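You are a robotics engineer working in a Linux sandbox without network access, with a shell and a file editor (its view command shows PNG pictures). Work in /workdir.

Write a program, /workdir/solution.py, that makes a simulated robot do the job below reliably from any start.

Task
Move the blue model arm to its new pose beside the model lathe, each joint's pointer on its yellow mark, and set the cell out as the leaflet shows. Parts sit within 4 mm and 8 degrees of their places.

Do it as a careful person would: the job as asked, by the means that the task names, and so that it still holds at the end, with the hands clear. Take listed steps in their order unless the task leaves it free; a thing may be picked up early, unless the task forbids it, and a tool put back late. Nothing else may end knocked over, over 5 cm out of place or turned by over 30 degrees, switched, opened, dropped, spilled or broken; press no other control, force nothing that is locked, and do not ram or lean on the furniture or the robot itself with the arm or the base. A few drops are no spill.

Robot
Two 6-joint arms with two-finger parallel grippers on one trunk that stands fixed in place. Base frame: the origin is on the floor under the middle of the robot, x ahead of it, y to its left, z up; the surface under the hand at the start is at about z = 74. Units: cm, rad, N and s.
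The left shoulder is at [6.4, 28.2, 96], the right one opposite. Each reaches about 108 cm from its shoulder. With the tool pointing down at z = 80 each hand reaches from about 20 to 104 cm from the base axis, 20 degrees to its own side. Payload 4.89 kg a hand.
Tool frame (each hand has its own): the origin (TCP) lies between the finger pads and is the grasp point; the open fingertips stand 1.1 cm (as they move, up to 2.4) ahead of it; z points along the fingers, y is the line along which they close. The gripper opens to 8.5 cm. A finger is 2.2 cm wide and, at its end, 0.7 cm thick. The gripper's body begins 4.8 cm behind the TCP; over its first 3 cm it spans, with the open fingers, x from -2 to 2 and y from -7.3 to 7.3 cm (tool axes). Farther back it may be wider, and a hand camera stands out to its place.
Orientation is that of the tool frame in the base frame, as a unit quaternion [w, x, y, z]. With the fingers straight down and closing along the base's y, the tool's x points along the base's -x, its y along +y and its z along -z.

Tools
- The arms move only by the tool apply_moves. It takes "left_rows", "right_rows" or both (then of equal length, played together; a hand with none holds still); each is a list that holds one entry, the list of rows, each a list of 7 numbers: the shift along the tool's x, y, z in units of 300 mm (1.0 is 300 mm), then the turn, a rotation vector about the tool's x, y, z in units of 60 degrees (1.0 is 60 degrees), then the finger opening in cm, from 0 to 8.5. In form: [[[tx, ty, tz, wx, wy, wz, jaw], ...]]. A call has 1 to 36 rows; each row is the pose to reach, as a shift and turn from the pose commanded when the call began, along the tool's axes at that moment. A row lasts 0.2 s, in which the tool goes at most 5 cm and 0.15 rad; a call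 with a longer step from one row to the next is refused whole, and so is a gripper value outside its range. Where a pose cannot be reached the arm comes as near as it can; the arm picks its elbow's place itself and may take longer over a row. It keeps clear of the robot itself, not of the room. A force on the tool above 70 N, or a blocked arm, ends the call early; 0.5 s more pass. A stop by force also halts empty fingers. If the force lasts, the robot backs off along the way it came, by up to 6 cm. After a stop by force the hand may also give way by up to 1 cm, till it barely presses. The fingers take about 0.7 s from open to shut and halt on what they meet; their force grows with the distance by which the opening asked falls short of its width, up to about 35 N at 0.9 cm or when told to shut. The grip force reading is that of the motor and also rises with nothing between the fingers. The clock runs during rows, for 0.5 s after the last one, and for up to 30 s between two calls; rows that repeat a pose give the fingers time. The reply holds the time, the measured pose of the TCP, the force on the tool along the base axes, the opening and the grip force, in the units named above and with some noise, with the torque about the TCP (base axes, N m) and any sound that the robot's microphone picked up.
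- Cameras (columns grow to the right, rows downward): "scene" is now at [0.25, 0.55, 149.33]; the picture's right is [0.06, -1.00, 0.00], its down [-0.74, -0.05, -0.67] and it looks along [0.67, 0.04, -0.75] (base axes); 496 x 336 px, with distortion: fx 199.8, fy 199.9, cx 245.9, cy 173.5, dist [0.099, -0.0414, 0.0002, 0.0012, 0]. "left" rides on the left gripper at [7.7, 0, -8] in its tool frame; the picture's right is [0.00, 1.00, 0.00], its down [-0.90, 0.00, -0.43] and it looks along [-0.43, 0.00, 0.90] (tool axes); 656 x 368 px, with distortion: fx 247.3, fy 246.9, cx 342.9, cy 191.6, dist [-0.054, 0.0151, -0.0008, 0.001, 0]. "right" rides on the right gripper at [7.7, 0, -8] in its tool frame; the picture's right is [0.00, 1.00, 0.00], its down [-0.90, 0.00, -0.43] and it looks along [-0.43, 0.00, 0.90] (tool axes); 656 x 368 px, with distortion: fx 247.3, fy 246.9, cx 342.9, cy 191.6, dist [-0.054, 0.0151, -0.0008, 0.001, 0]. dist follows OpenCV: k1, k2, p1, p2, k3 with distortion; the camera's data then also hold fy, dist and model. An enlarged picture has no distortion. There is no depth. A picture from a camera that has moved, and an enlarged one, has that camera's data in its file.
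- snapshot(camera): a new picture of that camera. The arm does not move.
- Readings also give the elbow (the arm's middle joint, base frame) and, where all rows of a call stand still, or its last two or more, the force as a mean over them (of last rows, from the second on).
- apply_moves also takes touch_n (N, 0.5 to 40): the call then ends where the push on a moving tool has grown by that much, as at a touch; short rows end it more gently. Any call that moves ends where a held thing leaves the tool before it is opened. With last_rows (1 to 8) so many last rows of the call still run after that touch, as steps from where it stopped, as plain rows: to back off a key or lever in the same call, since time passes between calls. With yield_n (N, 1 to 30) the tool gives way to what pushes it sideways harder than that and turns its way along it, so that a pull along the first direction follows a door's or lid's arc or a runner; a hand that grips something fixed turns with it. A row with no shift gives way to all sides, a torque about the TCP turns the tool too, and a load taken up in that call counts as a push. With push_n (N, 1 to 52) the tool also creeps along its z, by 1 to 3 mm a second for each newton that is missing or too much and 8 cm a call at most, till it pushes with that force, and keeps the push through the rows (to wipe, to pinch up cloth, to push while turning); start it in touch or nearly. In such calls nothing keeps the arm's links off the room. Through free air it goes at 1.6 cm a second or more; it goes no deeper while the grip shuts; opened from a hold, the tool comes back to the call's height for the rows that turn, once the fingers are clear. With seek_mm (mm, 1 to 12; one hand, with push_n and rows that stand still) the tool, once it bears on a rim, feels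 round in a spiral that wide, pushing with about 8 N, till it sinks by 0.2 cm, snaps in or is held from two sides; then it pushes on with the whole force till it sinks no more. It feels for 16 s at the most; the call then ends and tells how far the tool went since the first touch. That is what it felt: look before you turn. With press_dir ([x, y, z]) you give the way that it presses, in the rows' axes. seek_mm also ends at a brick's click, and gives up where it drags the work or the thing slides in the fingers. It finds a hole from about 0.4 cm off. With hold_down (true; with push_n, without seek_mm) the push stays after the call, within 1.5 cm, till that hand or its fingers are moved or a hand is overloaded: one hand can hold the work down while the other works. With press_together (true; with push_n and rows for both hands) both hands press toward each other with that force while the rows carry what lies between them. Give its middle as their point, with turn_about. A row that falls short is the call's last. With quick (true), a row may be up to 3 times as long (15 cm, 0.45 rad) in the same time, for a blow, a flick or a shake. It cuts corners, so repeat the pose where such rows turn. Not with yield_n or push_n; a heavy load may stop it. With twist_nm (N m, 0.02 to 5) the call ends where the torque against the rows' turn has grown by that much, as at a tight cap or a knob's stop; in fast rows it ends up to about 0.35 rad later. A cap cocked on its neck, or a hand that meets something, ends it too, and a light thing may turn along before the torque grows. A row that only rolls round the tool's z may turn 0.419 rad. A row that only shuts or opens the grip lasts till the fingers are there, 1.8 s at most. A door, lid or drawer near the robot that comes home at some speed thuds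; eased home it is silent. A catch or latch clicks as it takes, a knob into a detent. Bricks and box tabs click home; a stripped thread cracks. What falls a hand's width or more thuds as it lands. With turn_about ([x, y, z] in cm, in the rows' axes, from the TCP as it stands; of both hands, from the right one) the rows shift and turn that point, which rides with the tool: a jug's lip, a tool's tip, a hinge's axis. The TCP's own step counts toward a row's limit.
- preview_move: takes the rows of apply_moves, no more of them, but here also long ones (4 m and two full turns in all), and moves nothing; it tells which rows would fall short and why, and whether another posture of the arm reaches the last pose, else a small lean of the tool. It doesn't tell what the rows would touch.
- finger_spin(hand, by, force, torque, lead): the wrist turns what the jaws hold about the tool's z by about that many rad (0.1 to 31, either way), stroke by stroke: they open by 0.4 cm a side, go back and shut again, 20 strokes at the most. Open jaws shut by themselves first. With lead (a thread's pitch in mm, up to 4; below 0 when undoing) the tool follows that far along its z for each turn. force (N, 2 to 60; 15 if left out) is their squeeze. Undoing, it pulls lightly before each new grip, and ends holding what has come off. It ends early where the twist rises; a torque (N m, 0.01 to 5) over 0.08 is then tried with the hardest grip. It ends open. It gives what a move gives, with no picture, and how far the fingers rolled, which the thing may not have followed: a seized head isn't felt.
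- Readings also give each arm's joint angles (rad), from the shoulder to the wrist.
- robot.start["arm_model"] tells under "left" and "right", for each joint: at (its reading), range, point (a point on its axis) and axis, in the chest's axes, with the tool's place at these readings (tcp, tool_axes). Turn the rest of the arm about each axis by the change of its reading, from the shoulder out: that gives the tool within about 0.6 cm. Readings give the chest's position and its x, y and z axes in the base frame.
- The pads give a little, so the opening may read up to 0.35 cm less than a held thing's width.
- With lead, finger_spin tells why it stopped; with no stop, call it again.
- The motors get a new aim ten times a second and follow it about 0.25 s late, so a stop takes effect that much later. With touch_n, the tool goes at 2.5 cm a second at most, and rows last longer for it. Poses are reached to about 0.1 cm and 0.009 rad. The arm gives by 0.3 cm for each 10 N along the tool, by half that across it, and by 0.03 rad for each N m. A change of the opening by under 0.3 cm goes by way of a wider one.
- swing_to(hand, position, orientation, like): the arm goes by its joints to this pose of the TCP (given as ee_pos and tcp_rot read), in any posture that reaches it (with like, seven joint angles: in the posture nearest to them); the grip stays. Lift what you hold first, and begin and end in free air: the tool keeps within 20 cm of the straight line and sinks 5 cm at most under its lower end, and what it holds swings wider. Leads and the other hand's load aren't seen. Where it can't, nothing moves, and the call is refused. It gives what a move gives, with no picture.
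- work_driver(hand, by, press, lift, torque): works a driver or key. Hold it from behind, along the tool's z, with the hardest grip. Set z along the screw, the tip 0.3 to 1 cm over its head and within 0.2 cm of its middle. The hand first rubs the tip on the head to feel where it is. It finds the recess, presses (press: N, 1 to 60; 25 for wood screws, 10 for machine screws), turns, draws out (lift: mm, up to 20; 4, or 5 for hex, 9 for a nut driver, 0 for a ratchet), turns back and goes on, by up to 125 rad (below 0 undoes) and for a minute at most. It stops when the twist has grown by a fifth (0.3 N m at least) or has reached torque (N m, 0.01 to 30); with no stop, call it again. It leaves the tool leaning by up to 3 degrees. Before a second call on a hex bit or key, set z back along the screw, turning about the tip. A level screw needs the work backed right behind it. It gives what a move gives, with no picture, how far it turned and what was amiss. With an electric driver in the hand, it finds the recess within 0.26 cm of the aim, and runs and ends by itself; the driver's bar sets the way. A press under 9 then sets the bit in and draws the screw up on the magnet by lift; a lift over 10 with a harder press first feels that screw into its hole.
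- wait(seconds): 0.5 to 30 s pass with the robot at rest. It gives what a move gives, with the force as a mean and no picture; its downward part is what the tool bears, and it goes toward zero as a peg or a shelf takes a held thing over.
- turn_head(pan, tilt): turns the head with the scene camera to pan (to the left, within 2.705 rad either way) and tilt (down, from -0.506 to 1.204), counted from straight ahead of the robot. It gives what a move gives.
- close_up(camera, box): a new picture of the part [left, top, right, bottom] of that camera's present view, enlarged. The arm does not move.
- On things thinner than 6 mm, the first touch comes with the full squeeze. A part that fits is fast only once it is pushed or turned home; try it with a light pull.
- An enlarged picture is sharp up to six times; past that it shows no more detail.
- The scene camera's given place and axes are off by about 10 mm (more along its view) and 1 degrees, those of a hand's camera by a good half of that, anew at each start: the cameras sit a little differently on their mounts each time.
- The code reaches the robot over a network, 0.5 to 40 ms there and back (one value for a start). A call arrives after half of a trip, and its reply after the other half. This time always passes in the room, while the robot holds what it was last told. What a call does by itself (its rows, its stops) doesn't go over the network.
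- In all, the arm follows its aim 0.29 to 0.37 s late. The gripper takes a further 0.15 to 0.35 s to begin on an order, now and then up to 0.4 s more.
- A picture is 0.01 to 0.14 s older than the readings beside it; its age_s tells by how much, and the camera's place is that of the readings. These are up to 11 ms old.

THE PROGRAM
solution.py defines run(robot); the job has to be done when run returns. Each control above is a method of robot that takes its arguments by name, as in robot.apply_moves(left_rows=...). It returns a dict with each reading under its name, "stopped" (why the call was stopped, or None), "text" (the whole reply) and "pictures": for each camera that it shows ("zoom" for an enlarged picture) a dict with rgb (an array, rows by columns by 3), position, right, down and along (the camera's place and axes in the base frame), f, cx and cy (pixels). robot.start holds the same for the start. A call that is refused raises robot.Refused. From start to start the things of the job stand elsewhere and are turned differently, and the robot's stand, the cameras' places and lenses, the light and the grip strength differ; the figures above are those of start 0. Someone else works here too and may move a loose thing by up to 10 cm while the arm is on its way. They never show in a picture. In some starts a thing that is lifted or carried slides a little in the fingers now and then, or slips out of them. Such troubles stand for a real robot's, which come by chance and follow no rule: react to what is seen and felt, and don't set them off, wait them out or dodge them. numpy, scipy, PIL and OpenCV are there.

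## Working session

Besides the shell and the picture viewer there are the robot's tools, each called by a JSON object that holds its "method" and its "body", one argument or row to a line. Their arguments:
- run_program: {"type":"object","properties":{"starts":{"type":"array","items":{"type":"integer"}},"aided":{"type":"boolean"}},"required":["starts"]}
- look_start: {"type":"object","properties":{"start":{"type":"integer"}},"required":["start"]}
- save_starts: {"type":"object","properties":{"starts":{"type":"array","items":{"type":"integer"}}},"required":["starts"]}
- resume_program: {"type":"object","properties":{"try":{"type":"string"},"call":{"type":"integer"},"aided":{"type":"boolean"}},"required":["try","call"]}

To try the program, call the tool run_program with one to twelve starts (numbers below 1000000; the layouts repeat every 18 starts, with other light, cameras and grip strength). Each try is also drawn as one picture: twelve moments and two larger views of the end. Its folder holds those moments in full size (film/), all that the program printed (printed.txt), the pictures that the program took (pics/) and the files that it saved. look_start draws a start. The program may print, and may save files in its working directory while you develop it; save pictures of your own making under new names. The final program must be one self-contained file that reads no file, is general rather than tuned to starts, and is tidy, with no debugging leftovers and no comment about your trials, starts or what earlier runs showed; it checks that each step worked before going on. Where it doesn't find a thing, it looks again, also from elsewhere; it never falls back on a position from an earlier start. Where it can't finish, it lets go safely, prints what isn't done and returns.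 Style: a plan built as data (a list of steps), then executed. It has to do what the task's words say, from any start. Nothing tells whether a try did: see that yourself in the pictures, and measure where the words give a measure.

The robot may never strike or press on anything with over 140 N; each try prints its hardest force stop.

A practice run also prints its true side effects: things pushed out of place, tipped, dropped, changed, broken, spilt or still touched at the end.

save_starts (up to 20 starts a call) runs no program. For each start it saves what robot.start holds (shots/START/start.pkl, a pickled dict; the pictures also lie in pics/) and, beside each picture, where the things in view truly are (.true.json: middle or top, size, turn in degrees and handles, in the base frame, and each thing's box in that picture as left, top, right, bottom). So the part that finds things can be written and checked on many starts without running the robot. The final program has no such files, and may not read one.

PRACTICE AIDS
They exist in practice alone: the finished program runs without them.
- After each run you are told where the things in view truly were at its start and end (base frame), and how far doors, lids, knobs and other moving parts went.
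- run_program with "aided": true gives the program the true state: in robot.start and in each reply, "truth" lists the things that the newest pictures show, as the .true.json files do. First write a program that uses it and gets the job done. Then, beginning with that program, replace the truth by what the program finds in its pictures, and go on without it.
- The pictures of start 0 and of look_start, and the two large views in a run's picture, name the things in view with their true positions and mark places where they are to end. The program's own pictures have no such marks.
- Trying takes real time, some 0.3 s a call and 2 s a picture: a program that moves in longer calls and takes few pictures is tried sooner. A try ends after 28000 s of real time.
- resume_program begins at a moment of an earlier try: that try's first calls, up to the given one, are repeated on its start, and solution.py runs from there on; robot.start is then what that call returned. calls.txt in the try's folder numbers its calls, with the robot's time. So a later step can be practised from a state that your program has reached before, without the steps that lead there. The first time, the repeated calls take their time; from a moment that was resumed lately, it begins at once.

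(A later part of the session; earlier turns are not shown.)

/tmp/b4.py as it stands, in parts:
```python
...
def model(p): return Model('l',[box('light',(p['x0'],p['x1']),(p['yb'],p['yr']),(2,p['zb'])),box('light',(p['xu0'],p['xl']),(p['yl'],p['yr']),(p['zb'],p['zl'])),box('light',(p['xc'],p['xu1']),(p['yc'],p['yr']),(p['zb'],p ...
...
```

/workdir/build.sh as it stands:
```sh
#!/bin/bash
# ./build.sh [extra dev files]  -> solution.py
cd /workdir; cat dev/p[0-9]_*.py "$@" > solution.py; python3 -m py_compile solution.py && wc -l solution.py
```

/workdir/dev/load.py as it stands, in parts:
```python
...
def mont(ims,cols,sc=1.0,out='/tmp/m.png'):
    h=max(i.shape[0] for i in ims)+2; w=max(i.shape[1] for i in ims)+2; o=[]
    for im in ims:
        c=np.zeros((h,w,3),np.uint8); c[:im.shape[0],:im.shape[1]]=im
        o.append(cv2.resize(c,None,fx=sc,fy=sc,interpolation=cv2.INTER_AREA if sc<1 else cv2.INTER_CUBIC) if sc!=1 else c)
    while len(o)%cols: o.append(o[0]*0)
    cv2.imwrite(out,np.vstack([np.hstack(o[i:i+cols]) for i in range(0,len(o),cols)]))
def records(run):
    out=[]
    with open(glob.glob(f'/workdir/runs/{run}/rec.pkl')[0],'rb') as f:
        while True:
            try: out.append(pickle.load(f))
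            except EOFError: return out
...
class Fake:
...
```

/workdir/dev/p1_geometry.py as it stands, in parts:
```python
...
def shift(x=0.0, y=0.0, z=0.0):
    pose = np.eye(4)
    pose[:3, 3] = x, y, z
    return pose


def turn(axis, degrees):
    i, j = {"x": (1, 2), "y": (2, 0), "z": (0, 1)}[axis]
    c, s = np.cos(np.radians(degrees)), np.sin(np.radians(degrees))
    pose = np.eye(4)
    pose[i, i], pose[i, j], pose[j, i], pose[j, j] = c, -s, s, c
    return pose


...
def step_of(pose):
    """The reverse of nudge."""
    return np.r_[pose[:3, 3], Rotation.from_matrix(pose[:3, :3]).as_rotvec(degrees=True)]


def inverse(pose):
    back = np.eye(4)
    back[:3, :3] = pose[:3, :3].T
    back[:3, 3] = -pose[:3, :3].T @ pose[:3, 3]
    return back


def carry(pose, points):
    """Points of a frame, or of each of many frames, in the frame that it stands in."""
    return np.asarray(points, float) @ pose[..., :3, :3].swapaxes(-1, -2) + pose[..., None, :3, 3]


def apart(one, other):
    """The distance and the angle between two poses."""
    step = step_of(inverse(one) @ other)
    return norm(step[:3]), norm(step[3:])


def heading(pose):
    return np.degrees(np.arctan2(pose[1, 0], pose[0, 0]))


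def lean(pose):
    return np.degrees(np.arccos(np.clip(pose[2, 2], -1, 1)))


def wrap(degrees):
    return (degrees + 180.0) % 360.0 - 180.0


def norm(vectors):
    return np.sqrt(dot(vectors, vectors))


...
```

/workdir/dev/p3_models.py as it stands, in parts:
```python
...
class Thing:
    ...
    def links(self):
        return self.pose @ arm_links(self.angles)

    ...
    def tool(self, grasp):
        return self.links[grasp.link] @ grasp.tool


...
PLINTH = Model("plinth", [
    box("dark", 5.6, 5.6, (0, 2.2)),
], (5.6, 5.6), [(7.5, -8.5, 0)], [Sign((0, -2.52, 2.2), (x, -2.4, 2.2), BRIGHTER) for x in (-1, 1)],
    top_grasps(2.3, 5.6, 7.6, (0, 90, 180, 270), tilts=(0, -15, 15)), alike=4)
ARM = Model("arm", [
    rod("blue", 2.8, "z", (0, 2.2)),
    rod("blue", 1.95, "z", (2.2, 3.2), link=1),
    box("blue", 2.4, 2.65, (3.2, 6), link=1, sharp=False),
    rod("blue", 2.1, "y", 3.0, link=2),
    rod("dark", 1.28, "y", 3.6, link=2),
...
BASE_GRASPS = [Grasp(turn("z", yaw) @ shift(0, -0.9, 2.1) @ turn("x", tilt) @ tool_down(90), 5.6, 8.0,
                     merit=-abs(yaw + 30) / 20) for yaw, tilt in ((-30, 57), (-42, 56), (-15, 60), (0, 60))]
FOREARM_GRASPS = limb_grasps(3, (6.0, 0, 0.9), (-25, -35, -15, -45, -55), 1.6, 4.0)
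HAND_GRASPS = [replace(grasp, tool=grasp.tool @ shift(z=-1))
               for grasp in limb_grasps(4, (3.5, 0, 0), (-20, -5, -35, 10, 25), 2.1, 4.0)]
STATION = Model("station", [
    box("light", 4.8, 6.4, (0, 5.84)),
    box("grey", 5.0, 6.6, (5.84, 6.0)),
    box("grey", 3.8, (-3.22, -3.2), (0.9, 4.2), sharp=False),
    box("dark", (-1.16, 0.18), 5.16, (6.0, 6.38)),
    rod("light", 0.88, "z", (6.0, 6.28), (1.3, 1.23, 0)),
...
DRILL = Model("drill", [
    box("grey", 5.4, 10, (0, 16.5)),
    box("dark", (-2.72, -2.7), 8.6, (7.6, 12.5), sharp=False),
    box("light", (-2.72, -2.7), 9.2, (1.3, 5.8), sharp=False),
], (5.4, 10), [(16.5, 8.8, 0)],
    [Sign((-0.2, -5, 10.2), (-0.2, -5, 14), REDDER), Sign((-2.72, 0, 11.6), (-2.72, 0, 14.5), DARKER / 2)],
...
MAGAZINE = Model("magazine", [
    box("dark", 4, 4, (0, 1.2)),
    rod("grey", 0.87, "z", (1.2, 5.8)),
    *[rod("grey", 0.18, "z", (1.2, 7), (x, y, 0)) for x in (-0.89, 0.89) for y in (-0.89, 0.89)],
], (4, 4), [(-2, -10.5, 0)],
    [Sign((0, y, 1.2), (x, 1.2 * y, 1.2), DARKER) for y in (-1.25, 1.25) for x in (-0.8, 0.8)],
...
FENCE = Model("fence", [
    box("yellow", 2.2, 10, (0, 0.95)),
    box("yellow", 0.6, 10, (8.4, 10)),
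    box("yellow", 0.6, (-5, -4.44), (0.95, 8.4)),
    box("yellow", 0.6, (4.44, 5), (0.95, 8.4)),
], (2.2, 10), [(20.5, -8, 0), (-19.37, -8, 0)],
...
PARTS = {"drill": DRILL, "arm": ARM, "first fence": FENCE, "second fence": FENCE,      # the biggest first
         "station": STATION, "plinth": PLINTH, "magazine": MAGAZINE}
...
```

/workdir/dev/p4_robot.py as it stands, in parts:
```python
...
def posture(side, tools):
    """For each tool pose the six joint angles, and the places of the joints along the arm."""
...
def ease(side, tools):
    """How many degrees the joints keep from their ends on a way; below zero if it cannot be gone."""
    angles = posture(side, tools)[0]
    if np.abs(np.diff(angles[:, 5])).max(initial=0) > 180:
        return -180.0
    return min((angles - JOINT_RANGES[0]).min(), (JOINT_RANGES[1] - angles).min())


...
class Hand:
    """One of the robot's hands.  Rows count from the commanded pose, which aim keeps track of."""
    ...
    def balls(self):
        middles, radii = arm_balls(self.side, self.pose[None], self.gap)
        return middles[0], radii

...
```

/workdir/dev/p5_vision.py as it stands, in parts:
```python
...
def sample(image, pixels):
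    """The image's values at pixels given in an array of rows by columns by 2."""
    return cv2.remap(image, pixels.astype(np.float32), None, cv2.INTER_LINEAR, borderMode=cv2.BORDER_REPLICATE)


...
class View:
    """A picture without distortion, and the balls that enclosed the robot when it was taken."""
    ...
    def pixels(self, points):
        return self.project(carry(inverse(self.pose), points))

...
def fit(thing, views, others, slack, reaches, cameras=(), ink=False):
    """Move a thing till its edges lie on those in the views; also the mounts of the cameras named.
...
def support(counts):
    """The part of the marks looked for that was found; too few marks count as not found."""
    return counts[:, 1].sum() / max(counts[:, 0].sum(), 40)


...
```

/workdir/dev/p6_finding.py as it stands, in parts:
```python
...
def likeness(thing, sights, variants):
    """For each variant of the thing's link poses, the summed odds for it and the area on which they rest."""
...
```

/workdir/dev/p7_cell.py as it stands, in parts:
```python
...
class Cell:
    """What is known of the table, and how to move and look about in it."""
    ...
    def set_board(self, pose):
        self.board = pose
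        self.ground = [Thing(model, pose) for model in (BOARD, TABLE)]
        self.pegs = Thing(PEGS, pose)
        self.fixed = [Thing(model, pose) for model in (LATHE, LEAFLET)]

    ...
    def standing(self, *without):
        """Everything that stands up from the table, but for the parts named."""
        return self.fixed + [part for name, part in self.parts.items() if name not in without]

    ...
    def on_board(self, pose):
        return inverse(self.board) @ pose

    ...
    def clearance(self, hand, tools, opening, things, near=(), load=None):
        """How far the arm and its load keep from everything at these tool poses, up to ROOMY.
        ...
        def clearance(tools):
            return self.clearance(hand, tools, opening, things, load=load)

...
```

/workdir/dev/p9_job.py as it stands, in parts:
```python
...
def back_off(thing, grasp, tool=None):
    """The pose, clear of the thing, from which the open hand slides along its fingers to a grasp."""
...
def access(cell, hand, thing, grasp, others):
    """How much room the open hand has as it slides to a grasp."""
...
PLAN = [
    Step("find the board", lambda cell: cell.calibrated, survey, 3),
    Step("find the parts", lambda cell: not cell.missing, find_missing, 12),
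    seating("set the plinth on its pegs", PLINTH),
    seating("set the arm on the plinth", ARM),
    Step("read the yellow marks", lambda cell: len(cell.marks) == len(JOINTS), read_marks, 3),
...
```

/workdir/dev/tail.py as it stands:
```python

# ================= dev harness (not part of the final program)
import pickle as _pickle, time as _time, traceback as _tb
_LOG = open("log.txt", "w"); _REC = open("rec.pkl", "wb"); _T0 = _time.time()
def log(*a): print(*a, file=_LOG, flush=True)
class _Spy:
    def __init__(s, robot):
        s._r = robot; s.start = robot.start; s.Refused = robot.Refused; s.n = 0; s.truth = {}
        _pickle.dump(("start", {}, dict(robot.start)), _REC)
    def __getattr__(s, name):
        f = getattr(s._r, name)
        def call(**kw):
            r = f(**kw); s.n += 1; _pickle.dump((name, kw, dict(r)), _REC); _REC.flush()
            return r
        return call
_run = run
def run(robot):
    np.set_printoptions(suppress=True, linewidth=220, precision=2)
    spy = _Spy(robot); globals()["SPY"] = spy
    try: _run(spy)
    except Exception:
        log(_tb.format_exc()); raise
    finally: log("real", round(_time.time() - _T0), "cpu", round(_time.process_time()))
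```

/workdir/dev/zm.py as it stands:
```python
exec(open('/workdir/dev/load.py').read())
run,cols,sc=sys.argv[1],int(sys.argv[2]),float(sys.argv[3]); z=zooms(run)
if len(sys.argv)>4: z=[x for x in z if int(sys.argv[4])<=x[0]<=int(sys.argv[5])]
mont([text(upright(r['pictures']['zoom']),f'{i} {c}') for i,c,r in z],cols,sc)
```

```bash
cd /workdir; cat > dev/dbg.py <<'EOF'

# ================= dev hooks (not part of the final program)
import functools as _ft, pickle as _pk, base64 as _b64, time as _tm
_TN={'model plinth':PLINTH,'model station':STATION,'model drilling machine':DRILL,'model magazine':MAGAZINE,'model fence':FENCE,'blue model arm':ARM}
_DEPTH=[0]; _CELL=[None]; _CK={}
def _f(x): return np.array2string(np.asarray(x,float),precision=2,suppress_small=True,separator=' ',max_line_width=300)
def _L(*a): log(f"{SPY.n:4d} t{_CELL[0].link.readings.get('clock',0):6.1f} c{_tm.process_time():5.0f} "+'  '*_DEPTH[0],*a)
def _err(t):
    L=_CELL[0].link.readings.get('truth')
    if not L: return ''
    J={u['name']:u['now'] for u in L if 'now' in u}; best=None
    for u in L:
        if _TN.get(u['name']) is t.model:
            P=shift(*u['centre'][:2],u['foot_top_z'][0])@turn('z',u['yaw'])
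            for k in range(t.model.same):
                e=np.r_[(t.pose-P)[:3,3],wrap(heading(t.pose)-u['yaw']-360*k/t.model.same)]
                if best is None or norm(e[:3])+abs(e[3])/100<norm(best[0][:3])+abs(best[0][3])/100: best=(e,u['tilt'])
    if best is None: return 'no truth'
    s=f"ERR {_f(best[0])} true tilt {best[1]}"
    if t.model is ARM: s+=' trueJ '+_f([J.get('model '+k,np.nan) for k in ('turret','upper arm','forearm','wrist')])
    return s
def _th(t):
    if t is None: return 'None'
    p=_CELL[0].on_board(t.pose)
    return f"{t.model.name} {_f(p[:3,3])} yaw {heading(p):.1f} lean {lean(p):.1f} "+(_f(t.angles) if t.model is ARM else '')+' '+_err(t)
def _short(a):
    if isinstance(a,Hand): return a.side
    if isinstance(a,Model): return a.name
    if isinstance(a,(str,int,float,tuple)): return str(a)
    if isinstance(a,Carry): return f"[{a.name} {a.hand.side} g{PARTS[a.name].grasps.index(a.grasp)} to {_f(_CELL[0].on_board(a.goal)[:3,3])} {heading(_CELL[0].on_board(a.goal)):.0f} cost {a.cost:.1f}]"
    if isinstance(a,list) and a and isinstance(a[0],int): return str(a)
    return ''
def _hook(name,after=None,quiet=False):
    f=globals()[name]
    @_ft.wraps(f)
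    def g(*a,**k):
        if not quiet: _L('>',name,*[s for s in map(_short,a) if s])
        _DEPTH[0]+=1
        try: r=f(*a,**k)
        except Trouble as t:
            _L('TROUBLE in',name,t) if not getattr(t,'said',0) else None; t.said=1; raise
        finally: _DEPTH[0]-=1
        if after: _L('<',name,after(r,*a,**k))
        return r
    globals()[name]=g
    for s in PLAN:
        if s.act is f: s.act=g
_hook('survey',lambda r,c:''.join('\n      '+n+' '+_th(t) for n,t in c.parts.items())+f'\n      board {_f(c.board[:3,3])} {heading(c.board):.2f} missing {c.missing} doubtful {c.doubtful}')
_hook('borne_out',lambda r,t,counts,s:f"{r} sup {support(counts):.2f} n {counts[:,0].sum():.0f} fill {_f(likeness(t,s,t.links[None])[:,0])}",True)
_hook('examine',lambda r,c,h,n,*a:_th(c.parts[n])+f' seated {c.seated.get(n)} doubtful {n in c.doubtful}')
_hook('track',lambda r,*a:_th(r),True)
_hook('local_board',lambda r,c,*a:_f(step_of(inverse(c.board)@r)),True)
_hook('next_carry',lambda r,*a:_short(r),True)
_hook('grip',lambda r,c,h,*a:f'gap {h.gap:.2f}')
_hook('read_dial',lambda r,a,j,*b:f'{j} {r}',True)
_hook('joint_path',lambda r,*a:_f(r).replace('\n','') if r else None,True)
_hook('best_lead',lambda r,c,h,G,p:G.index(r) if r else None,True)
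_hook('set_down',lambda r,c,h,g:f'off goal {_f(step_of(inverse(g)@c.parts[h.holds].pose))}')
for _n in 'find_missing review release perform set_out let_go read_marks steady_base turn_joints lead free_base check_all follow_load'.split(): _hook(_n)
_send=Hand.send
def _send2(s,poses,**o):
    r=_send(s,poses,**o); R=s.link.readings
    heard=[l.strip() for l in R['text'].splitlines() if 'heard' in l]
    if o or not r or heard or norm(s.force)>6 or s.holds:
        _L('send',s.side,len(poses),{k:v for k,v in o.items() if k!='press_dir'},r,'miss',_f((s.pose-poses[-1])[:3,3]),f'{apart(s.pose,poses[-1])[1]:.1f}','F',_f(s.force),f'gap {s.gap:.2f}',R['stopped'] or '',*heard)
    return r
Hand.send=_send2
_ALLG=[g for m in (PLINTH,ARM,STATION,DRILL,MAGAZINE,FENCE) for g in m.grasps]+BASE_GRASPS+FOREARM_GRASPS+HAND_GRASPS
def _save(c):
    d={k:(v.copy() if hasattr(v,'copy') else v) for k,v in vars(c).items() if k not in('link','hands','scene','cameras','ground','fixed','pegs','parts')}
    d['parts']={n:(t.pose,t.angles) for n,t in c.parts.items()}
    d['cams']=[{k:v for k,v in vars(m).items() if k not in('link','hand')} for m in (c.scene,*c.cameras.values())]
    d['hands']=[{**{k:v for k,v in vars(h).items() if k!='link'},'grasp':_ALLG.index(h.grasp) if h.grasp in _ALLG else None} for h in c.hands]
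    _CK[SPY.n]=d; _pk.dump(_CK,open('ck.pkl','wb'))
_init=Cell.__init__
def _init2(c,robot):
    _CELL[0]=c
    if 'RESUME' not in globals(): return _init(c,robot)
    d=_pk.loads(_b64.b64decode(RESUME))
    robot.start=dict(robot.start); robot.start['pictures']={n:dict(f=1,cx=1,cy=1,rgb=np.zeros((2,2,3)),position=[0,0,0],right=[1,0,0],down=[0,1,0],along=[0,0,1]) for n in('scene','left','right')}
    _init(c,robot)
    for m,v in zip((c.scene,*c.cameras.values()),d.pop('cams')): vars(m).update(v)
    for h,v in zip(c.hands,d.pop('hands')): vars(h).update(v); h.grasp=None if v['grasp'] is None else _ALLG[v['grasp']]
    c.parts={n:Thing(PARTS[n],*v) for n,v in d.pop('parts').items()}
    vars(c).update(d); c.set_board(c.board)
Cell.__init__=_init2
class _Stop(BaseException): pass
for _s in PLAN:
    def _act(c,f=_s.act,s=_s):
        if c.calibrated: _save(c)
        if globals().get('STOP_AT') and STOP_AT in s.aim: raise _Stop
        _L('=== STEP',s.aim); f(c)
    _s.act=_act
_run0=run
def run(robot):
    try: _run0(robot)
    except _Stop: pass
EOF
cat > dev/resume.py <<'EOF'
# python3 dev/resume.py RUN CALL [STOP_AT]  -> /tmp/res.py (put first among the extras)
import sys,pickle,base64,glob
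ck=pickle.load(open(glob.glob(f'/workdir/runs/{sys.argv[1]}/ck.pkl')[0],'rb'))
if len(sys.argv)<3: print(list(ck)); sys.exit()
open('/tmp/res.py','w').write(f"\nRESUME={base64.b64encode(pickle.dumps(ck[int(sys.argv[2])]))!r}\n"+(f"STOP_AT={sys.argv[3]!r}\n" if len(sys.argv)>3 else ''))
EOF
./build.sh dev/dbg.py dev/tail.py; ls runs | tail -3
```

```text
1816 solution.py
013_start30
013_start32
013_start35
```

{"method": "run_program", "body": {
  "starts": [0,1],
  "aided": true
}}

```text
start 0: the program ran to its end; ended at 313 s after 106 calls; force stops 0; side effects: none; picture: runs/014_start0/film.png
truly, at the start (base frame, cm): model plinth middle [51.5, -25.1, 75.6], turned 116.0 degrees; model station middle [55.7, -38.9, 77.9], turned -74.0 degrees; model drilling machine middle [65.9, -25.5, 82.2], turned 112.0 degrees; model magazine middle [81.8, 33.2, 77.5], turned 146.0 degrees; model fence middle [59.6, 35.9, 79.0], turned -88.0 degrees; model fence middle [66.1, 45.2, 79.0], turned -111.0 degrees; blue model arm middle [58.7, 17.3, 76.3], turned -83.0 degrees; model forearm middle [58.6, 18.5, 87.9], turned to 60.0 degrees (shut -75.0, open 60.0); model upper arm middle [58.3, 20.6, 86.9], turned to -30.0 degrees (shut -60.0, open 75.0); model wrist middle [59.3, 12.8, 84.0], turned to 15.0 degrees (shut -90.0, open 90.0); model turret middle [58.7, 17.3, 80.3], turned to 0.0 degrees (shut -165.0, open 165.0)
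truly, at the end (base frame, cm): model plinth middle [55.5, -2.5, 76.8], turned -90.0 degrees; model station middle [55.7, -38.9, 77.9], turned -74.0 degrees; model drilling machine middle [65.9, -25.5, 82.2], turned 112.0 degrees; model magazine middle [81.8, 33.2, 77.5], turned 146.0 degrees; model fence middle [59.6, 35.9, 79.0], turned -88.0 degrees; model fence middle [66.1, 45.2, 79.0], turned -111.0 degrees; blue model arm middle [55.5, -2.5, 78.5], turned -90.0 degrees
truly, parts that move: model forearm turns from -75 (shut) to 60 (open) degrees: 60 at the start, 60 to 60 on the way, 60 at the end; model upper arm turns from -60 (shut) to 75 (open) degrees: -30 at the start, -30.1 to -29.8 on the way, -29.8 at the end; model wrist turns from -90 (shut) to 90 (open) degrees: 15 at the start, 15 to 15.1 on the way, 15.1 at the end; model turret turns from -165 (shut) to 165 (open) degrees: 0 at the start, -0.4 to 0 on the way, 0 at the end
turn the shoulder and the elbow to their marks: the left hand has no way to the arm
turn the shoulder and the elbow to their marks: the left hand has no way to the arm
turn the shoulder and the elbow to their marks: the left hand has no way to the arm
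turn the shoulder and the elbow to their marks: the left hand has no way to the arm
turn the shoulder and the elbow to their marks: the left hand has no way to the arm
turn the shoulder and the elbow to their marks: the left hand has no way to the arm
turn the shoulder and the elbow to their marks: the left hand has no way to the arm
turn the shoulder and the elbow to their marks: the left hand has no way to the arm
Not done: turn the shoulder and the elbow to their marks; turn the wrist to its mark; swing the arm to the lathe; let go of the arm; set the station on its pegs; set the drill on its pegs; set the magazine on its pegs; set the right fence on its pegs; set the left fence on its pegs; look the cell over

start 1: the program ran to its end; ended at 289 s after 104 calls; force stops 0; side effects: none; picture: runs/014_start1/film.png
truly, at the start (base frame, cm): model plinth middle [70.6, -31.9, 75.6], turned 64.0 degrees; model station middle [65.9, -41.1, 77.9], turned 14.0 degrees; model drilling machine middle [76.9, -43.0, 82.2], turned 65.0 degrees; model magazine middle [52.0, 26.7, 77.5], turned -142.0 degrees; model fence middle [75.0, 24.8, 79.0], turned -119.0 degrees; model fence middle [62.8, 28.9, 79.0], turned -117.0 degrees; blue model arm middle [58.5, 6.0, 76.3], turned -49.0 degrees; model forearm middle [57.7, 6.9, 87.9], turned to 60.0 degrees (shut -75.0, open 60.0); model upper arm middle [56.3, 8.5, 86.9], turned to -30.0 degrees (shut -60.0, open 75.0); model wrist middle [61.5, 2.6, 84.0], turned to 15.0 degrees (shut -90.0, open 90.0); model turret middle [58.5, 6.0, 80.3], turned to 0.0 degrees (shut -165.0, open 165.0)
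truly, at the end (base frame, cm): model plinth middle [55.5, -12.5, 76.8], turned -90.0 degrees; model station middle [65.9, -41.1, 77.9], turned 14.0 degrees; model drilling machine middle [76.9, -43.0, 82.2], turned 65.0 degrees; model magazine middle [52.0, 26.7, 77.5], turned -142.0 degrees; model fence middle [75.0, 24.8, 79.0], turned -119.0 degrees; model fence middle [62.8, 28.9, 79.0], turned -117.0 degrees; blue model arm middle [55.6, -12.5, 78.5], turned -90.0 degrees; model wrist middle [55.5, -17.1, 86.2], turned to 15.1 degrees (shut -90.0, open 90.0)
truly, parts that move: model forearm turns from -75 (shut) to 60 (open) degrees: 60 at the start, 60 to 60 on the way, 60 at the end; model upper arm turns from -60 (shut) to 75 (open) degrees: -30 at the start, -30.1 to -30 on the way, -30.1 at the end; model wrist turns from -90 (shut) to 90 (open) degrees: 15 at the start, 15 to 15.1 on the way, 15.1 at the end; model turret turns from -165 (shut) to 165 (open) degrees: 0 at the start, -0.4 to 0.5 on the way, -0.4 at the end
turn the shoulder and the elbow to their marks: the left hand has no way to the arm
turn the shoulder and the elbow to their marks: the left hand has no way to the arm
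turn the shoulder and the elbow to their marks: the left hand has no way to the arm
turn the shoulder and the elbow to their marks: the left hand has no way to the arm
turn the shoulder and the elbow to their marks: the left hand has no way to the arm
turn the shoulder and the elbow to their marks: the left hand has no way to the arm
turn the shoulder and the elbow to their marks: the left hand has no way to the arm
turn the shoulder and the elbow to their marks: the left hand has no way to the arm
Not done: turn the shoulder and the elbow to their marks; turn the wrist to its mark; swing the arm to the lathe; let go of the arm; set the station on its pegs; set the drill on its pegs; set the magazine on its pegs; set the right fence on its pegs; set the left fence on its pegs; look the cell over
```

```bash
cd /workdir; grep -v borne_out runs/014_start0/log.txt | cut -c1-230 | head -130
```

```text
   0 t   0.0 c    1  === STEP find the board
   0 t   0.0 c    1  > survey
  35 t  90.5 c   59  < survey 
      drill drill [30.55  1.9  -1.2 ] yaw -157.8 lean 0.0  ERR [0.19 0.13 0.   0.28] true tilt 0
      arm arm [-12.37  -5.27   0.  ] yaw 7.5 lean 0.0 [  0.   -29.8   59.78  15.35] ERR [0.18 0.24 0.   0.54] true tilt 0 trueJ [ nan -30.  60.  nan]
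      first fence fence [-30.98  -4.4   -1.2 ] yaw -177.8 lean 0.0  ERR [0.13 0.26 0.   0.23] true tilt 0
      second fence fence [-40.3   2.1  -1.2] yaw 158.8 lean 0.0  ERR [ 0.11  0.28  0.   -0.16] true tilt 0
      station station [43.96 -8.23 -1.2 ] yaw 16.1 lean 0.0  ERR [0.26 0.1  0.   0.14] true tilt 0
      plinth plinth [ 30.08 -12.49  -1.2 ] yaw -153.9 lean 0.0  ERR [0.2  0.19 0.   0.12] true tilt 0
      magazine magazine [-28.25  17.89  -1.2 ] yaw -123.3 lean 0.0  ERR [0.22 0.25 0.   0.71] true tilt 0
      board [64.15  5.18 75.2 ] -89.95 missing set() doubtful {'drill'}
  35 t  90.5 c   59  === STEP set the plinth on its pegs
  35 t  90.5 c   59  > set_out plinth (7.5, -8.5, 0)
  35 t  90.5 c   59    > review
  36 t  90.5 c   60    < next_carry [plinth left g6 to [ 7.5 -8.5  0. ] -0 cost -3.0]
  36 t  90.5 c   60    > perform [plinth left g6 to [ 7.5 -8.5  0. ] -0 cost -3.0]
  36 t  90.5 c   60      > grip left plinth
  40 t 133.3 c   60        < track plinth [ 30.06 -12.47  -1.2 ] yaw -154.0 lean 0.0  ERR [0.21 0.21 0.   0.02] true tilt 0
  42 t 139.0 c   60        send left 11 {'touch_n': 12} True miss [-0.05  0.09 -0.03] 0.2 F [ 0.   0.1 -0.3] gap 7.65 
  43 t 139.0 c   61        < track plinth [ 30.09 -12.44  -1.2 ] yaw -154.1 lean 0.0  ERR [0.25 0.18 0.   0.  ] true tilt 0
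  44 t 142.2 c   61      < grip gap 5.61
  45 t 142.2 c   62      < track plinth [ 29.99 -12.2   -1.2 ] yaw -154.3 lean 0.0  ERR [ 0.28  0.18  0.   -0.23] true tilt 0
  46 t 145.6 c   62      send left 10 {} True miss [-0.05 -0.09 -0.15] 0.2 F [ 0.5 -0.6 -1.9] gap 5.61 
  46 t 145.6 c   62      > follow_load left
  47 t 145.6 c   63        < track plinth [ 30.22 -12.19   2.  ] yaw -154.3 lean 0.3  ERR [ 0.29  0.04 -0.1  -0.21] true tilt 0
  48 t 151.2 c   63      send left 21 {} True miss [-0.06  0.08 -0.04] 0.2 F [-0.1  0.2 -1.8] gap 5.61 
  49 t 156.7 c   63      send left 24 {} True miss [0.14 0.04 0.03] 0.3 F [ 0.3 -0.8 -2.2] gap 5.61 
  49 t 156.7 c   63      > follow_load left
  50 t 156.7 c   63        < track plinth [ 7.21 -8.34  2.19] yaw -0.2 lean 9.6  ERR [-0.28  0.26 -0.11 -0.14] true tilt 0
  51 t 156.7 c   63      < local_board [-0.08 -0.09  0.    0.    0.   -0.01]
  51 t 156.7 c   63      > set_down left
  52 t 159.9 c   63        send left 9 {} True miss [ 0.13 -0.03 -0.03] 0.3 F [ 0.3 -0.1 -1.8] gap 5.61 
  53 t 161.6 c   63        send left 8 {'touch_n': 8} False miss [ 0.01 -0.05  0.97] 0.3 F [-0.9  2.3  0. ] gap 5.61 stopped in row 5 (left hand): the force on the tool changed by as much as was asked; the commanded pose now lies 
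  54 t 165.8 c   63        send left 5 {'push_n': 10, 'seek_mm': 4} False miss [-0.31 -0.07 -0.7 ] 1.7 F [ 0.6  0.1 -0.8] gap 5.61 stopped in row 5 (left hand): it sank and bears again, or is held from two sides; the commanded pos
  54 t 165.8 c   63      < set_down off goal [ 0.06 -0.29 -0.03  0.17  1.59 -0.03]
  54 t 165.8 c   63      > release left
  57 t 171.2 c   63      > examine left plinth
  61 t 180.9 c   67        < local_board [-0.07 -0.11  0.    0.    0.    0.08]
  61 t 180.9 c   67      < examine plinth [ 7.39 -8.56  0.  ] yaw 0.1 lean 0.0  ERR [0.11 0.28 0.   0.16] true tilt 0 seated (7.5, -8.5, 0) doubtful False
  61 t 180.9 c   67  === STEP set the arm on the plinth
  61 t 180.9 c   67  > set_out arm (7.5, -8.5, 2.2)
  61 t 180.9 c   67    > review
  64 t 191.8 c   68    < next_carry [arm left g0 to [ 7.5 -8.5  2.2] -0 cost -3.5]
  64 t 191.8 c   68    > perform [arm left g0 to [ 7.5 -8.5  2.2] -0 cost -3.5]
  64 t 191.8 c   68      > grip left arm
  68 t 202.4 c   70        < track arm [-12.39  -5.35   0.  ] yaw 7.3 lean 0.0 [  0.   -29.8   59.78  15.35] ERR [0.1  0.26 0.   0.4 ] true tilt 0 trueJ [  0. -30.  60.  15.]
  70 t 211.0 c   70        send left 16 {'touch_n': 12} True miss [-0.07 -0.04 -0.  ] 0.2 F [-0.3  0.2  0.1] gap 4.16 
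  71 t 211.0 c   72        < track arm [-12.42  -5.36   0.  ] yaw 6.9 lean 0.0 [  0.   -29.8   59.78  15.35] ERR [ 0.08  0.29  0.   -0.04] true tilt 0 trueJ [  0. -30.  60.  15.]
  72 t 215.9 c   72      < grip gap 2.07
  73 t 215.9 c   75      < track arm [-12.43  -5.38   0.  ] yaw 6.8 lean 0.0 [  0.   -29.8   59.78  15.35] ERR [ 0.06  0.3   0.   -0.12] true tilt 0 trueJ [ -0.4 -30.1  60.   15. ]
  74 t 220.7 c   75      send left 8 {} True miss [-0.1   0.11 -0.11] 0.1 F [ 0.2  0.6 -4.5] gap 2.07 
  74 t 220.7 c   75      > follow_load left
  75 t 220.7 c   77        < track arm [-12.48  -5.39   2.09] yaw 6.8 lean 0.4 [  0.   -29.8   59.78  15.35] ERR [ 0.05  0.25 -0.01 -0.13] true tilt 0 trueJ [ -0.3 -30.1  60.   15.1]
  76 t 224.3 c   77      send left 3 {} True miss [-0.01  0.01 -0.13] 0.1 F [ 1.1  0.7 -5.2] gap 2.07 
  77 t 228.2 c   77      send left 16 {} True miss [-0.21 -0.09  0.09] 0.4 F [-0.4 -0.3 -5.2] gap 2.07 
  77 t 228.2 c   77      > follow_load left
  78 t 228.2 c   79        < track arm [ 7.64 -8.72  4.49] yaw 0.4 lean 0.2 [  0.   -29.8   59.78  15.35] ERR [ 0.04  0.23 -0.01 -0.5 ] true tilt 0 trueJ [ -0.2 -30.   60.   15.1]
  79 t 228.2 c   79      < local_board [-0.03 -0.03  0.    0.    0.   -0.03]
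  79 t 228.2 c   79      > set_down left
  80 t 232.1 c   79        send left 5 {} True miss [-0.03 -0.1   0.06] 0.1 F [ 0.3 -0.4 -5.3] gap 2.07 
  81 t 234.6 c   79        send left 8 {'touch_n': 8} True miss [-0.06 -0.01  0.29] 0.2 F [0.8 2.6 2.6] gap 2.07 
  81 t 234.6 c   79      < set_down off goal [ 0.03 -0.06 -0.    0.07 -0.1  -0.2 ]
  81 t 234.6 c   79      > release left
  84 t 241.8 c   79      > examine left arm
  87 t 248.4 c   82        < local_board [-0.04  0.01  0.    0.    0.   -0.07]
  87 t 248.4 c   82      < examine arm [ 7.44 -8.55  2.2 ] yaw -0.1 lean 0.0 [ -0.48 -29.5   59.32  16.36] ERR [ 0.11  0.23  0.   -0.02] true tilt 0 trueJ [  0.  -29.8  60.   15.1] seated (7.5, -8.5, 2.2) doubtful False
  87 t 248.4 c   82  === STEP read the yellow marks
  87 t 248.4 c   82  > read_marks
  91 t 261.5 c   82    < read_dial 0 None
  92 t 261.5 c   82    < read_dial 1 30.0
  93 t 261.5 c   82    < read_dial 2 15.0
  94 t 261.5 c   82    < read_dial 3 -45.0
  97 t 267.2 c   82    < read_dial 0 135.0
  97 t 267.2 c   82  === STEP turn the shoulder and the elbow to their marks
  97 t 267.2 c   82  > turn_joints [1, 2]
  97 t 267.2 c   82    > steady_base
  98 t 273.5 c   82      > grip left arm
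  99 t 276.0 c   86        TROUBLE in grip the left hand has no way to the arm
  99 t 276.0 c   86  > let_go
  99 t 276.0 c   86  === STEP turn the shoulder and the elbow to their marks
  99 t 276.0 c   86  > turn_joints [1, 2]
  99 t 276.0 c   86    > steady_base
  99 t 276.0 c   86      > grip left arm
 100 t 281.2 c   89        TROUBLE in grip the left hand has no way to the arm
 100 t 281.2 c   89  > let_go
 100 t 281.2 c   89  === STEP turn the shoulder and the elbow to their marks
 100 t 281.2 c   89  > turn_joints [1, 2]
 100 t 281.2 c   89    > steady_base
 100 t 281.2 c   89      > grip left arm
 101 t 286.8 c   93        TROUBLE in grip the left hand has no way to the arm
 101 t 286.8 c   93  > let_go
 101 t 286.8 c   93  === STEP turn the shoulder and the elbow to their marks
 101 t 286.8 c   93  > turn_joints [1, 2]
 101 t 286.8 c   93    > steady_base
 101 t 286.8 c   93      > grip left arm
 102 t 292.4 c   96        TROUBLE in grip the left hand has no way to the arm
 102 t 292.4 c   96  > let_go
 102 t 292.4 c   96  === STEP turn the shoulder and the elbow to their marks
 102 t 292.4 c   96  > turn_joints [1, 2]
 102 t 292.4 c   96    > steady_base
 102 t 292.4 c   96      > grip left arm
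 103 t 297.5 c   99        TROUBLE in grip the left hand has no way to the arm
 103 t 297.5 c   99  > let_go
 103 t 297.5 c   99  === STEP turn the shoulder and the elbow to their marks
 103 t 297.5 c   99  > turn_joints [1, 2]
 103 t 297.5 c   99    > steady_base
 103 t 297.5 c   99      > grip left arm
 104 t 302.6 c  103        TROUBLE in grip the left hand has no way to the arm
 104 t 302.6 c  103  > let_go
 104 t 302.6 c  103  === STEP turn the shoulder and the elbow to their marks
 104 t 302.6 c  103  > turn_joints [1, 2]
 104 t 302.6 c  103    > steady_base
 104 t 302.6 c  103      > grip left arm
 105 t 307.7 c  106        TROUBLE in grip the left hand has no way to the arm
 105 t 307.7 c  106  > let_go
 105 t 307.7 c  106  === STEP turn the shoulder and the elbow to their marks
 105 t 307.7 c  106  > turn_joints [1, 2]
 105 t 307.7 c  106    > steady_base
 105 t 307.7 c  106      > grip left arm
 106 t 312.5 c  109        TROUBLE in grip the left hand has no way to the arm
 106 t 312.5 c  109  > let_go
 106 t 312.5 c  109  > let_go
real 298 cpu 109
```

```bash
cd /workdir; cat >> dev/load.py <<'EOF'
_ALLG=[g for m in (PLINTH,ARM,STATION,DRILL,MAGAZINE,FENCE) for g in m.grasps]+BASE_GRASPS+FOREARM_GRASPS+HAND_GRASPS
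def restore(run,n):
    """cell as it was at checkpoint n (nearest at or before), readings of call n, and all views"""
    ck=pickle.load(open(glob.glob(f'/workdir/runs/{run}/ck.pkl')[0],'rb')); d=ck[max(k for k in ck if k<=n)]; rec=records(run)
    st=dict(rec[0][2]); st['pictures']={n:dict(f=1,cx=1,cy=1,rgb=np.zeros((2,2,3)),position=[0,0,0],right=[1,0,0],down=[0,1,0],along=[0,0,1]) for n in('scene','left','right')}
    c=Cell(Fake(st)); cams={m.name:m for m in (c.scene,*c.cameras.values())}
    for m,v in zip(cams.values(),d.pop('cams')): vars(m).update(v)
    for h,v in zip(c.hands,d.pop('hands')): vars(h).update(v); h.grasp=None if v['grasp'] is None else _ALLG[v['grasp']]
    c.parts={n:Thing(PARTS[n],*v) for n,v in d.pop('parts').items()}; vars(c).update(d); c.set_board(c.board)
    views={}
    for i,(nm,k,r) in enumerate(rec):
        c.link.readings.update(r)
        if i==n: keep=dict(c.link.readings)
        if nm=='close_up':
            v=View(cams[k['camera']],r['pictures']['zoom'],[np.concatenate(b) for b in zip(*[h.balls() for h in c.hands])])
            v.n=i; v.truth=r.get('truth'); v.rgb=r['pictures']['zoom']['rgb']; v.tools={h.side:h.pose for h in c.hands}; views[i]=v
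    c.link.readings=keep
    if n not in ck:
        for h in c.hands: h.aim=h.pose
    return c,views
EOF
python3 dev/zm.py 014_start0 3 0.7 40 61
cat > /tmp/c1.py <<'EOF'
exec(open('/workdir/dev/load.py').read())
c,V=restore('014_start0',99); h=c.hands[0]; arm=c.parts['arm']
print([t for t in V[50].truth if 'plinth' in t['name']])
for g in BASE_GRASPS:
    b=back_off(arm,g); print('access',access(c,h,arm,g,c.standing('arm','plinth')),'back',norm((b-arm.tool(g))[:3,3]),c.clearance(h,b[None],8,c.standing()),posture('left',b[None])[0],posture('left',h.aim[None])[0])
    for dz in (2,5,8,12,16,20): 
        t=(shift(z=dz)@b)[None]; print('   ',dz,c.clearance(h,t,8,c.standing()),ease('left',t))
EOF
python3 /tmp/c1.py
```

```text
[{'name': 'model plinth', 'centre': [56.1, -2.3, 79.1], 'size': [5.6, 5.6, 3.3], 'yaw': -90.0, 'tilt': 0, 'foot_top_z': [77.5, 80.8]}]
access 2.5 back 3.0000000000000013 2.1768806012985333 [[ 30.172  47.272 125.749 230.021  90.131   0.085]] [[-38.162 -34.369 119.744  85.331  89.995 -38.194]]
    2 2.374647934484884 37.478207524753756
    5 1.440209754500617 36.62971525583174
    8 -0.03708397514386241 36.16447521769835
    12 -1.733504551645404 36.15184335397345
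    16 1.3565706687386974 36.832930033824084
    20 2.5 38.189405267681664
access 2.5 back 2.9999999999999973 2.178795736997461 [[ 23.453  46.04  127.348 227.956  74.697 -10.635]] [[-38.162 -34.369 119.744  85.331  89.995 -38.194]]
    2 2.337731989053098 35.91802479893403
    5 1.3049331310810515 35.13549540454045
    8 -0.14453812224925233 34.74512828138003
    12 -1.4625474881643457 34.84491420416751
    16 1.3916050376090694 35.64966369551746
    20 2.5 37.13647478448799
access 1.9565445823614516 back 2.999999999999998 2.1720253089752184 [[ 38.637  49.932 121.069 228.784 110.305  12.335]] [[-38.162 -34.369 119.744  85.331  89.995 -38.194]]
    2 2.107560397931573 42.09564580273742
    5 1.3957416030347174 41.13529445356919
    8 -0.0007127968412459218 40.536251883929964
    12 -0.8519598263906872 40.31163977398582
    16 1.3184404587479346 40.74695314217357
    20 2.5 41.83250308365402
access 2.037920680059782 back 3.000000000000002 2.172025308975223 [[ 45.126  50.167 114.829 215.71  127.847  26.654]] [[-38.162 -34.369 119.744  85.331  89.995 -38.194]]
    2 1.6679773342164896 32.15275490362694
    5 1.2054578011534143 32.15275490362694
    8 1.0093180266586987 32.15275490362694
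    12 0.4089490722796071 32.15275490362694
    16 2.0481281504072917 32.15275490362694
    20 2.5 32.15275490362694
```

View /tmp/m.png

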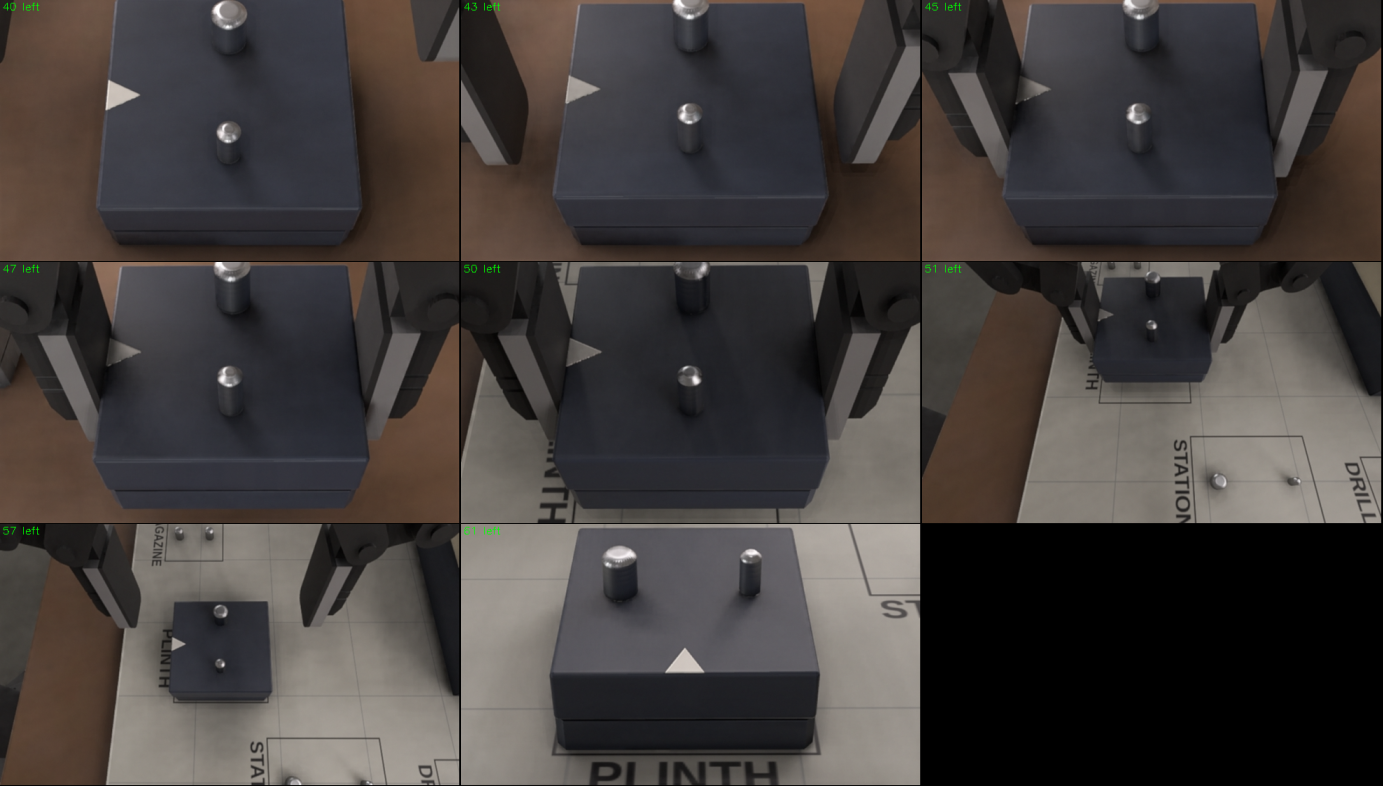

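```bash
cd /workdir; cat >> dev/load.py <<'EOF'
def rectify(v,T,o,u,w,ur,wr,S=60):
    """plane through o (frame T) spanned by u (right), w (up); ticks each cm"""
    us=np.arange(ur[0],ur[1],1/S); ws=np.arange(wr[1],wr[0],-1/S)
    P=np.array(o,float)+us[None,:,None]*np.array(u)+ws[:,None,None]*np.array(w)
    im=sample(v.rgb[...,::-1].copy(),v.pixels(carry(T,P.reshape(-1,3))).reshape(len(ws),len(us),2))
    im=(255*(im/255.)**0.6).astype(np.uint8)
    for a in np.arange(np.ceil(ur[0]),ur[1],1):
        for b in np.arange(np.ceil(wr[0]),wr[1],1): cv2.circle(im,(int((a-ur[0])*S),int((wr[1]-b)*S)),2 if a==0 or b==0 else 1,(0,0,255) if a==0 or b==0 else (0,255,0),-1)
    return im
EOF
cat > /tmp/c2.py <<'EOF'
exec(open('/workdir/dev/load.py').read())
c,V=restore('014_start0',61); t=c.parts['plinth']; ims=[]
for n in (61,57):
    v=V[n]; s=fit(t,[v],[],[.2,.2,0,0,0,.5],[.2,.12])[0]
    ims+=[rectify(v,s.pose,(0,-2.8,0),(1,0,0),(0,0,1),(-3.4,3.4),(-.6,4),90) if n==61 else rectify(v,s.pose,(2.8,0,0),(0,1,0),(0,0,1),(-3.4,3.4),(-.6,4),90), rectify(v,s.pose,(0,0,0),(1,0,0),(0,0,1),(-3.4,3.4),(-.6,4),90) if n==61 else rectify(v,s.pose,(0,0,2.2),(1,0,0),(0,1,0),(-3.4,3.4),(-2.3,2.3),90)]
mont(ims,2)
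EOF
python3 /tmp/c2.py
```

```text
(no output)
```

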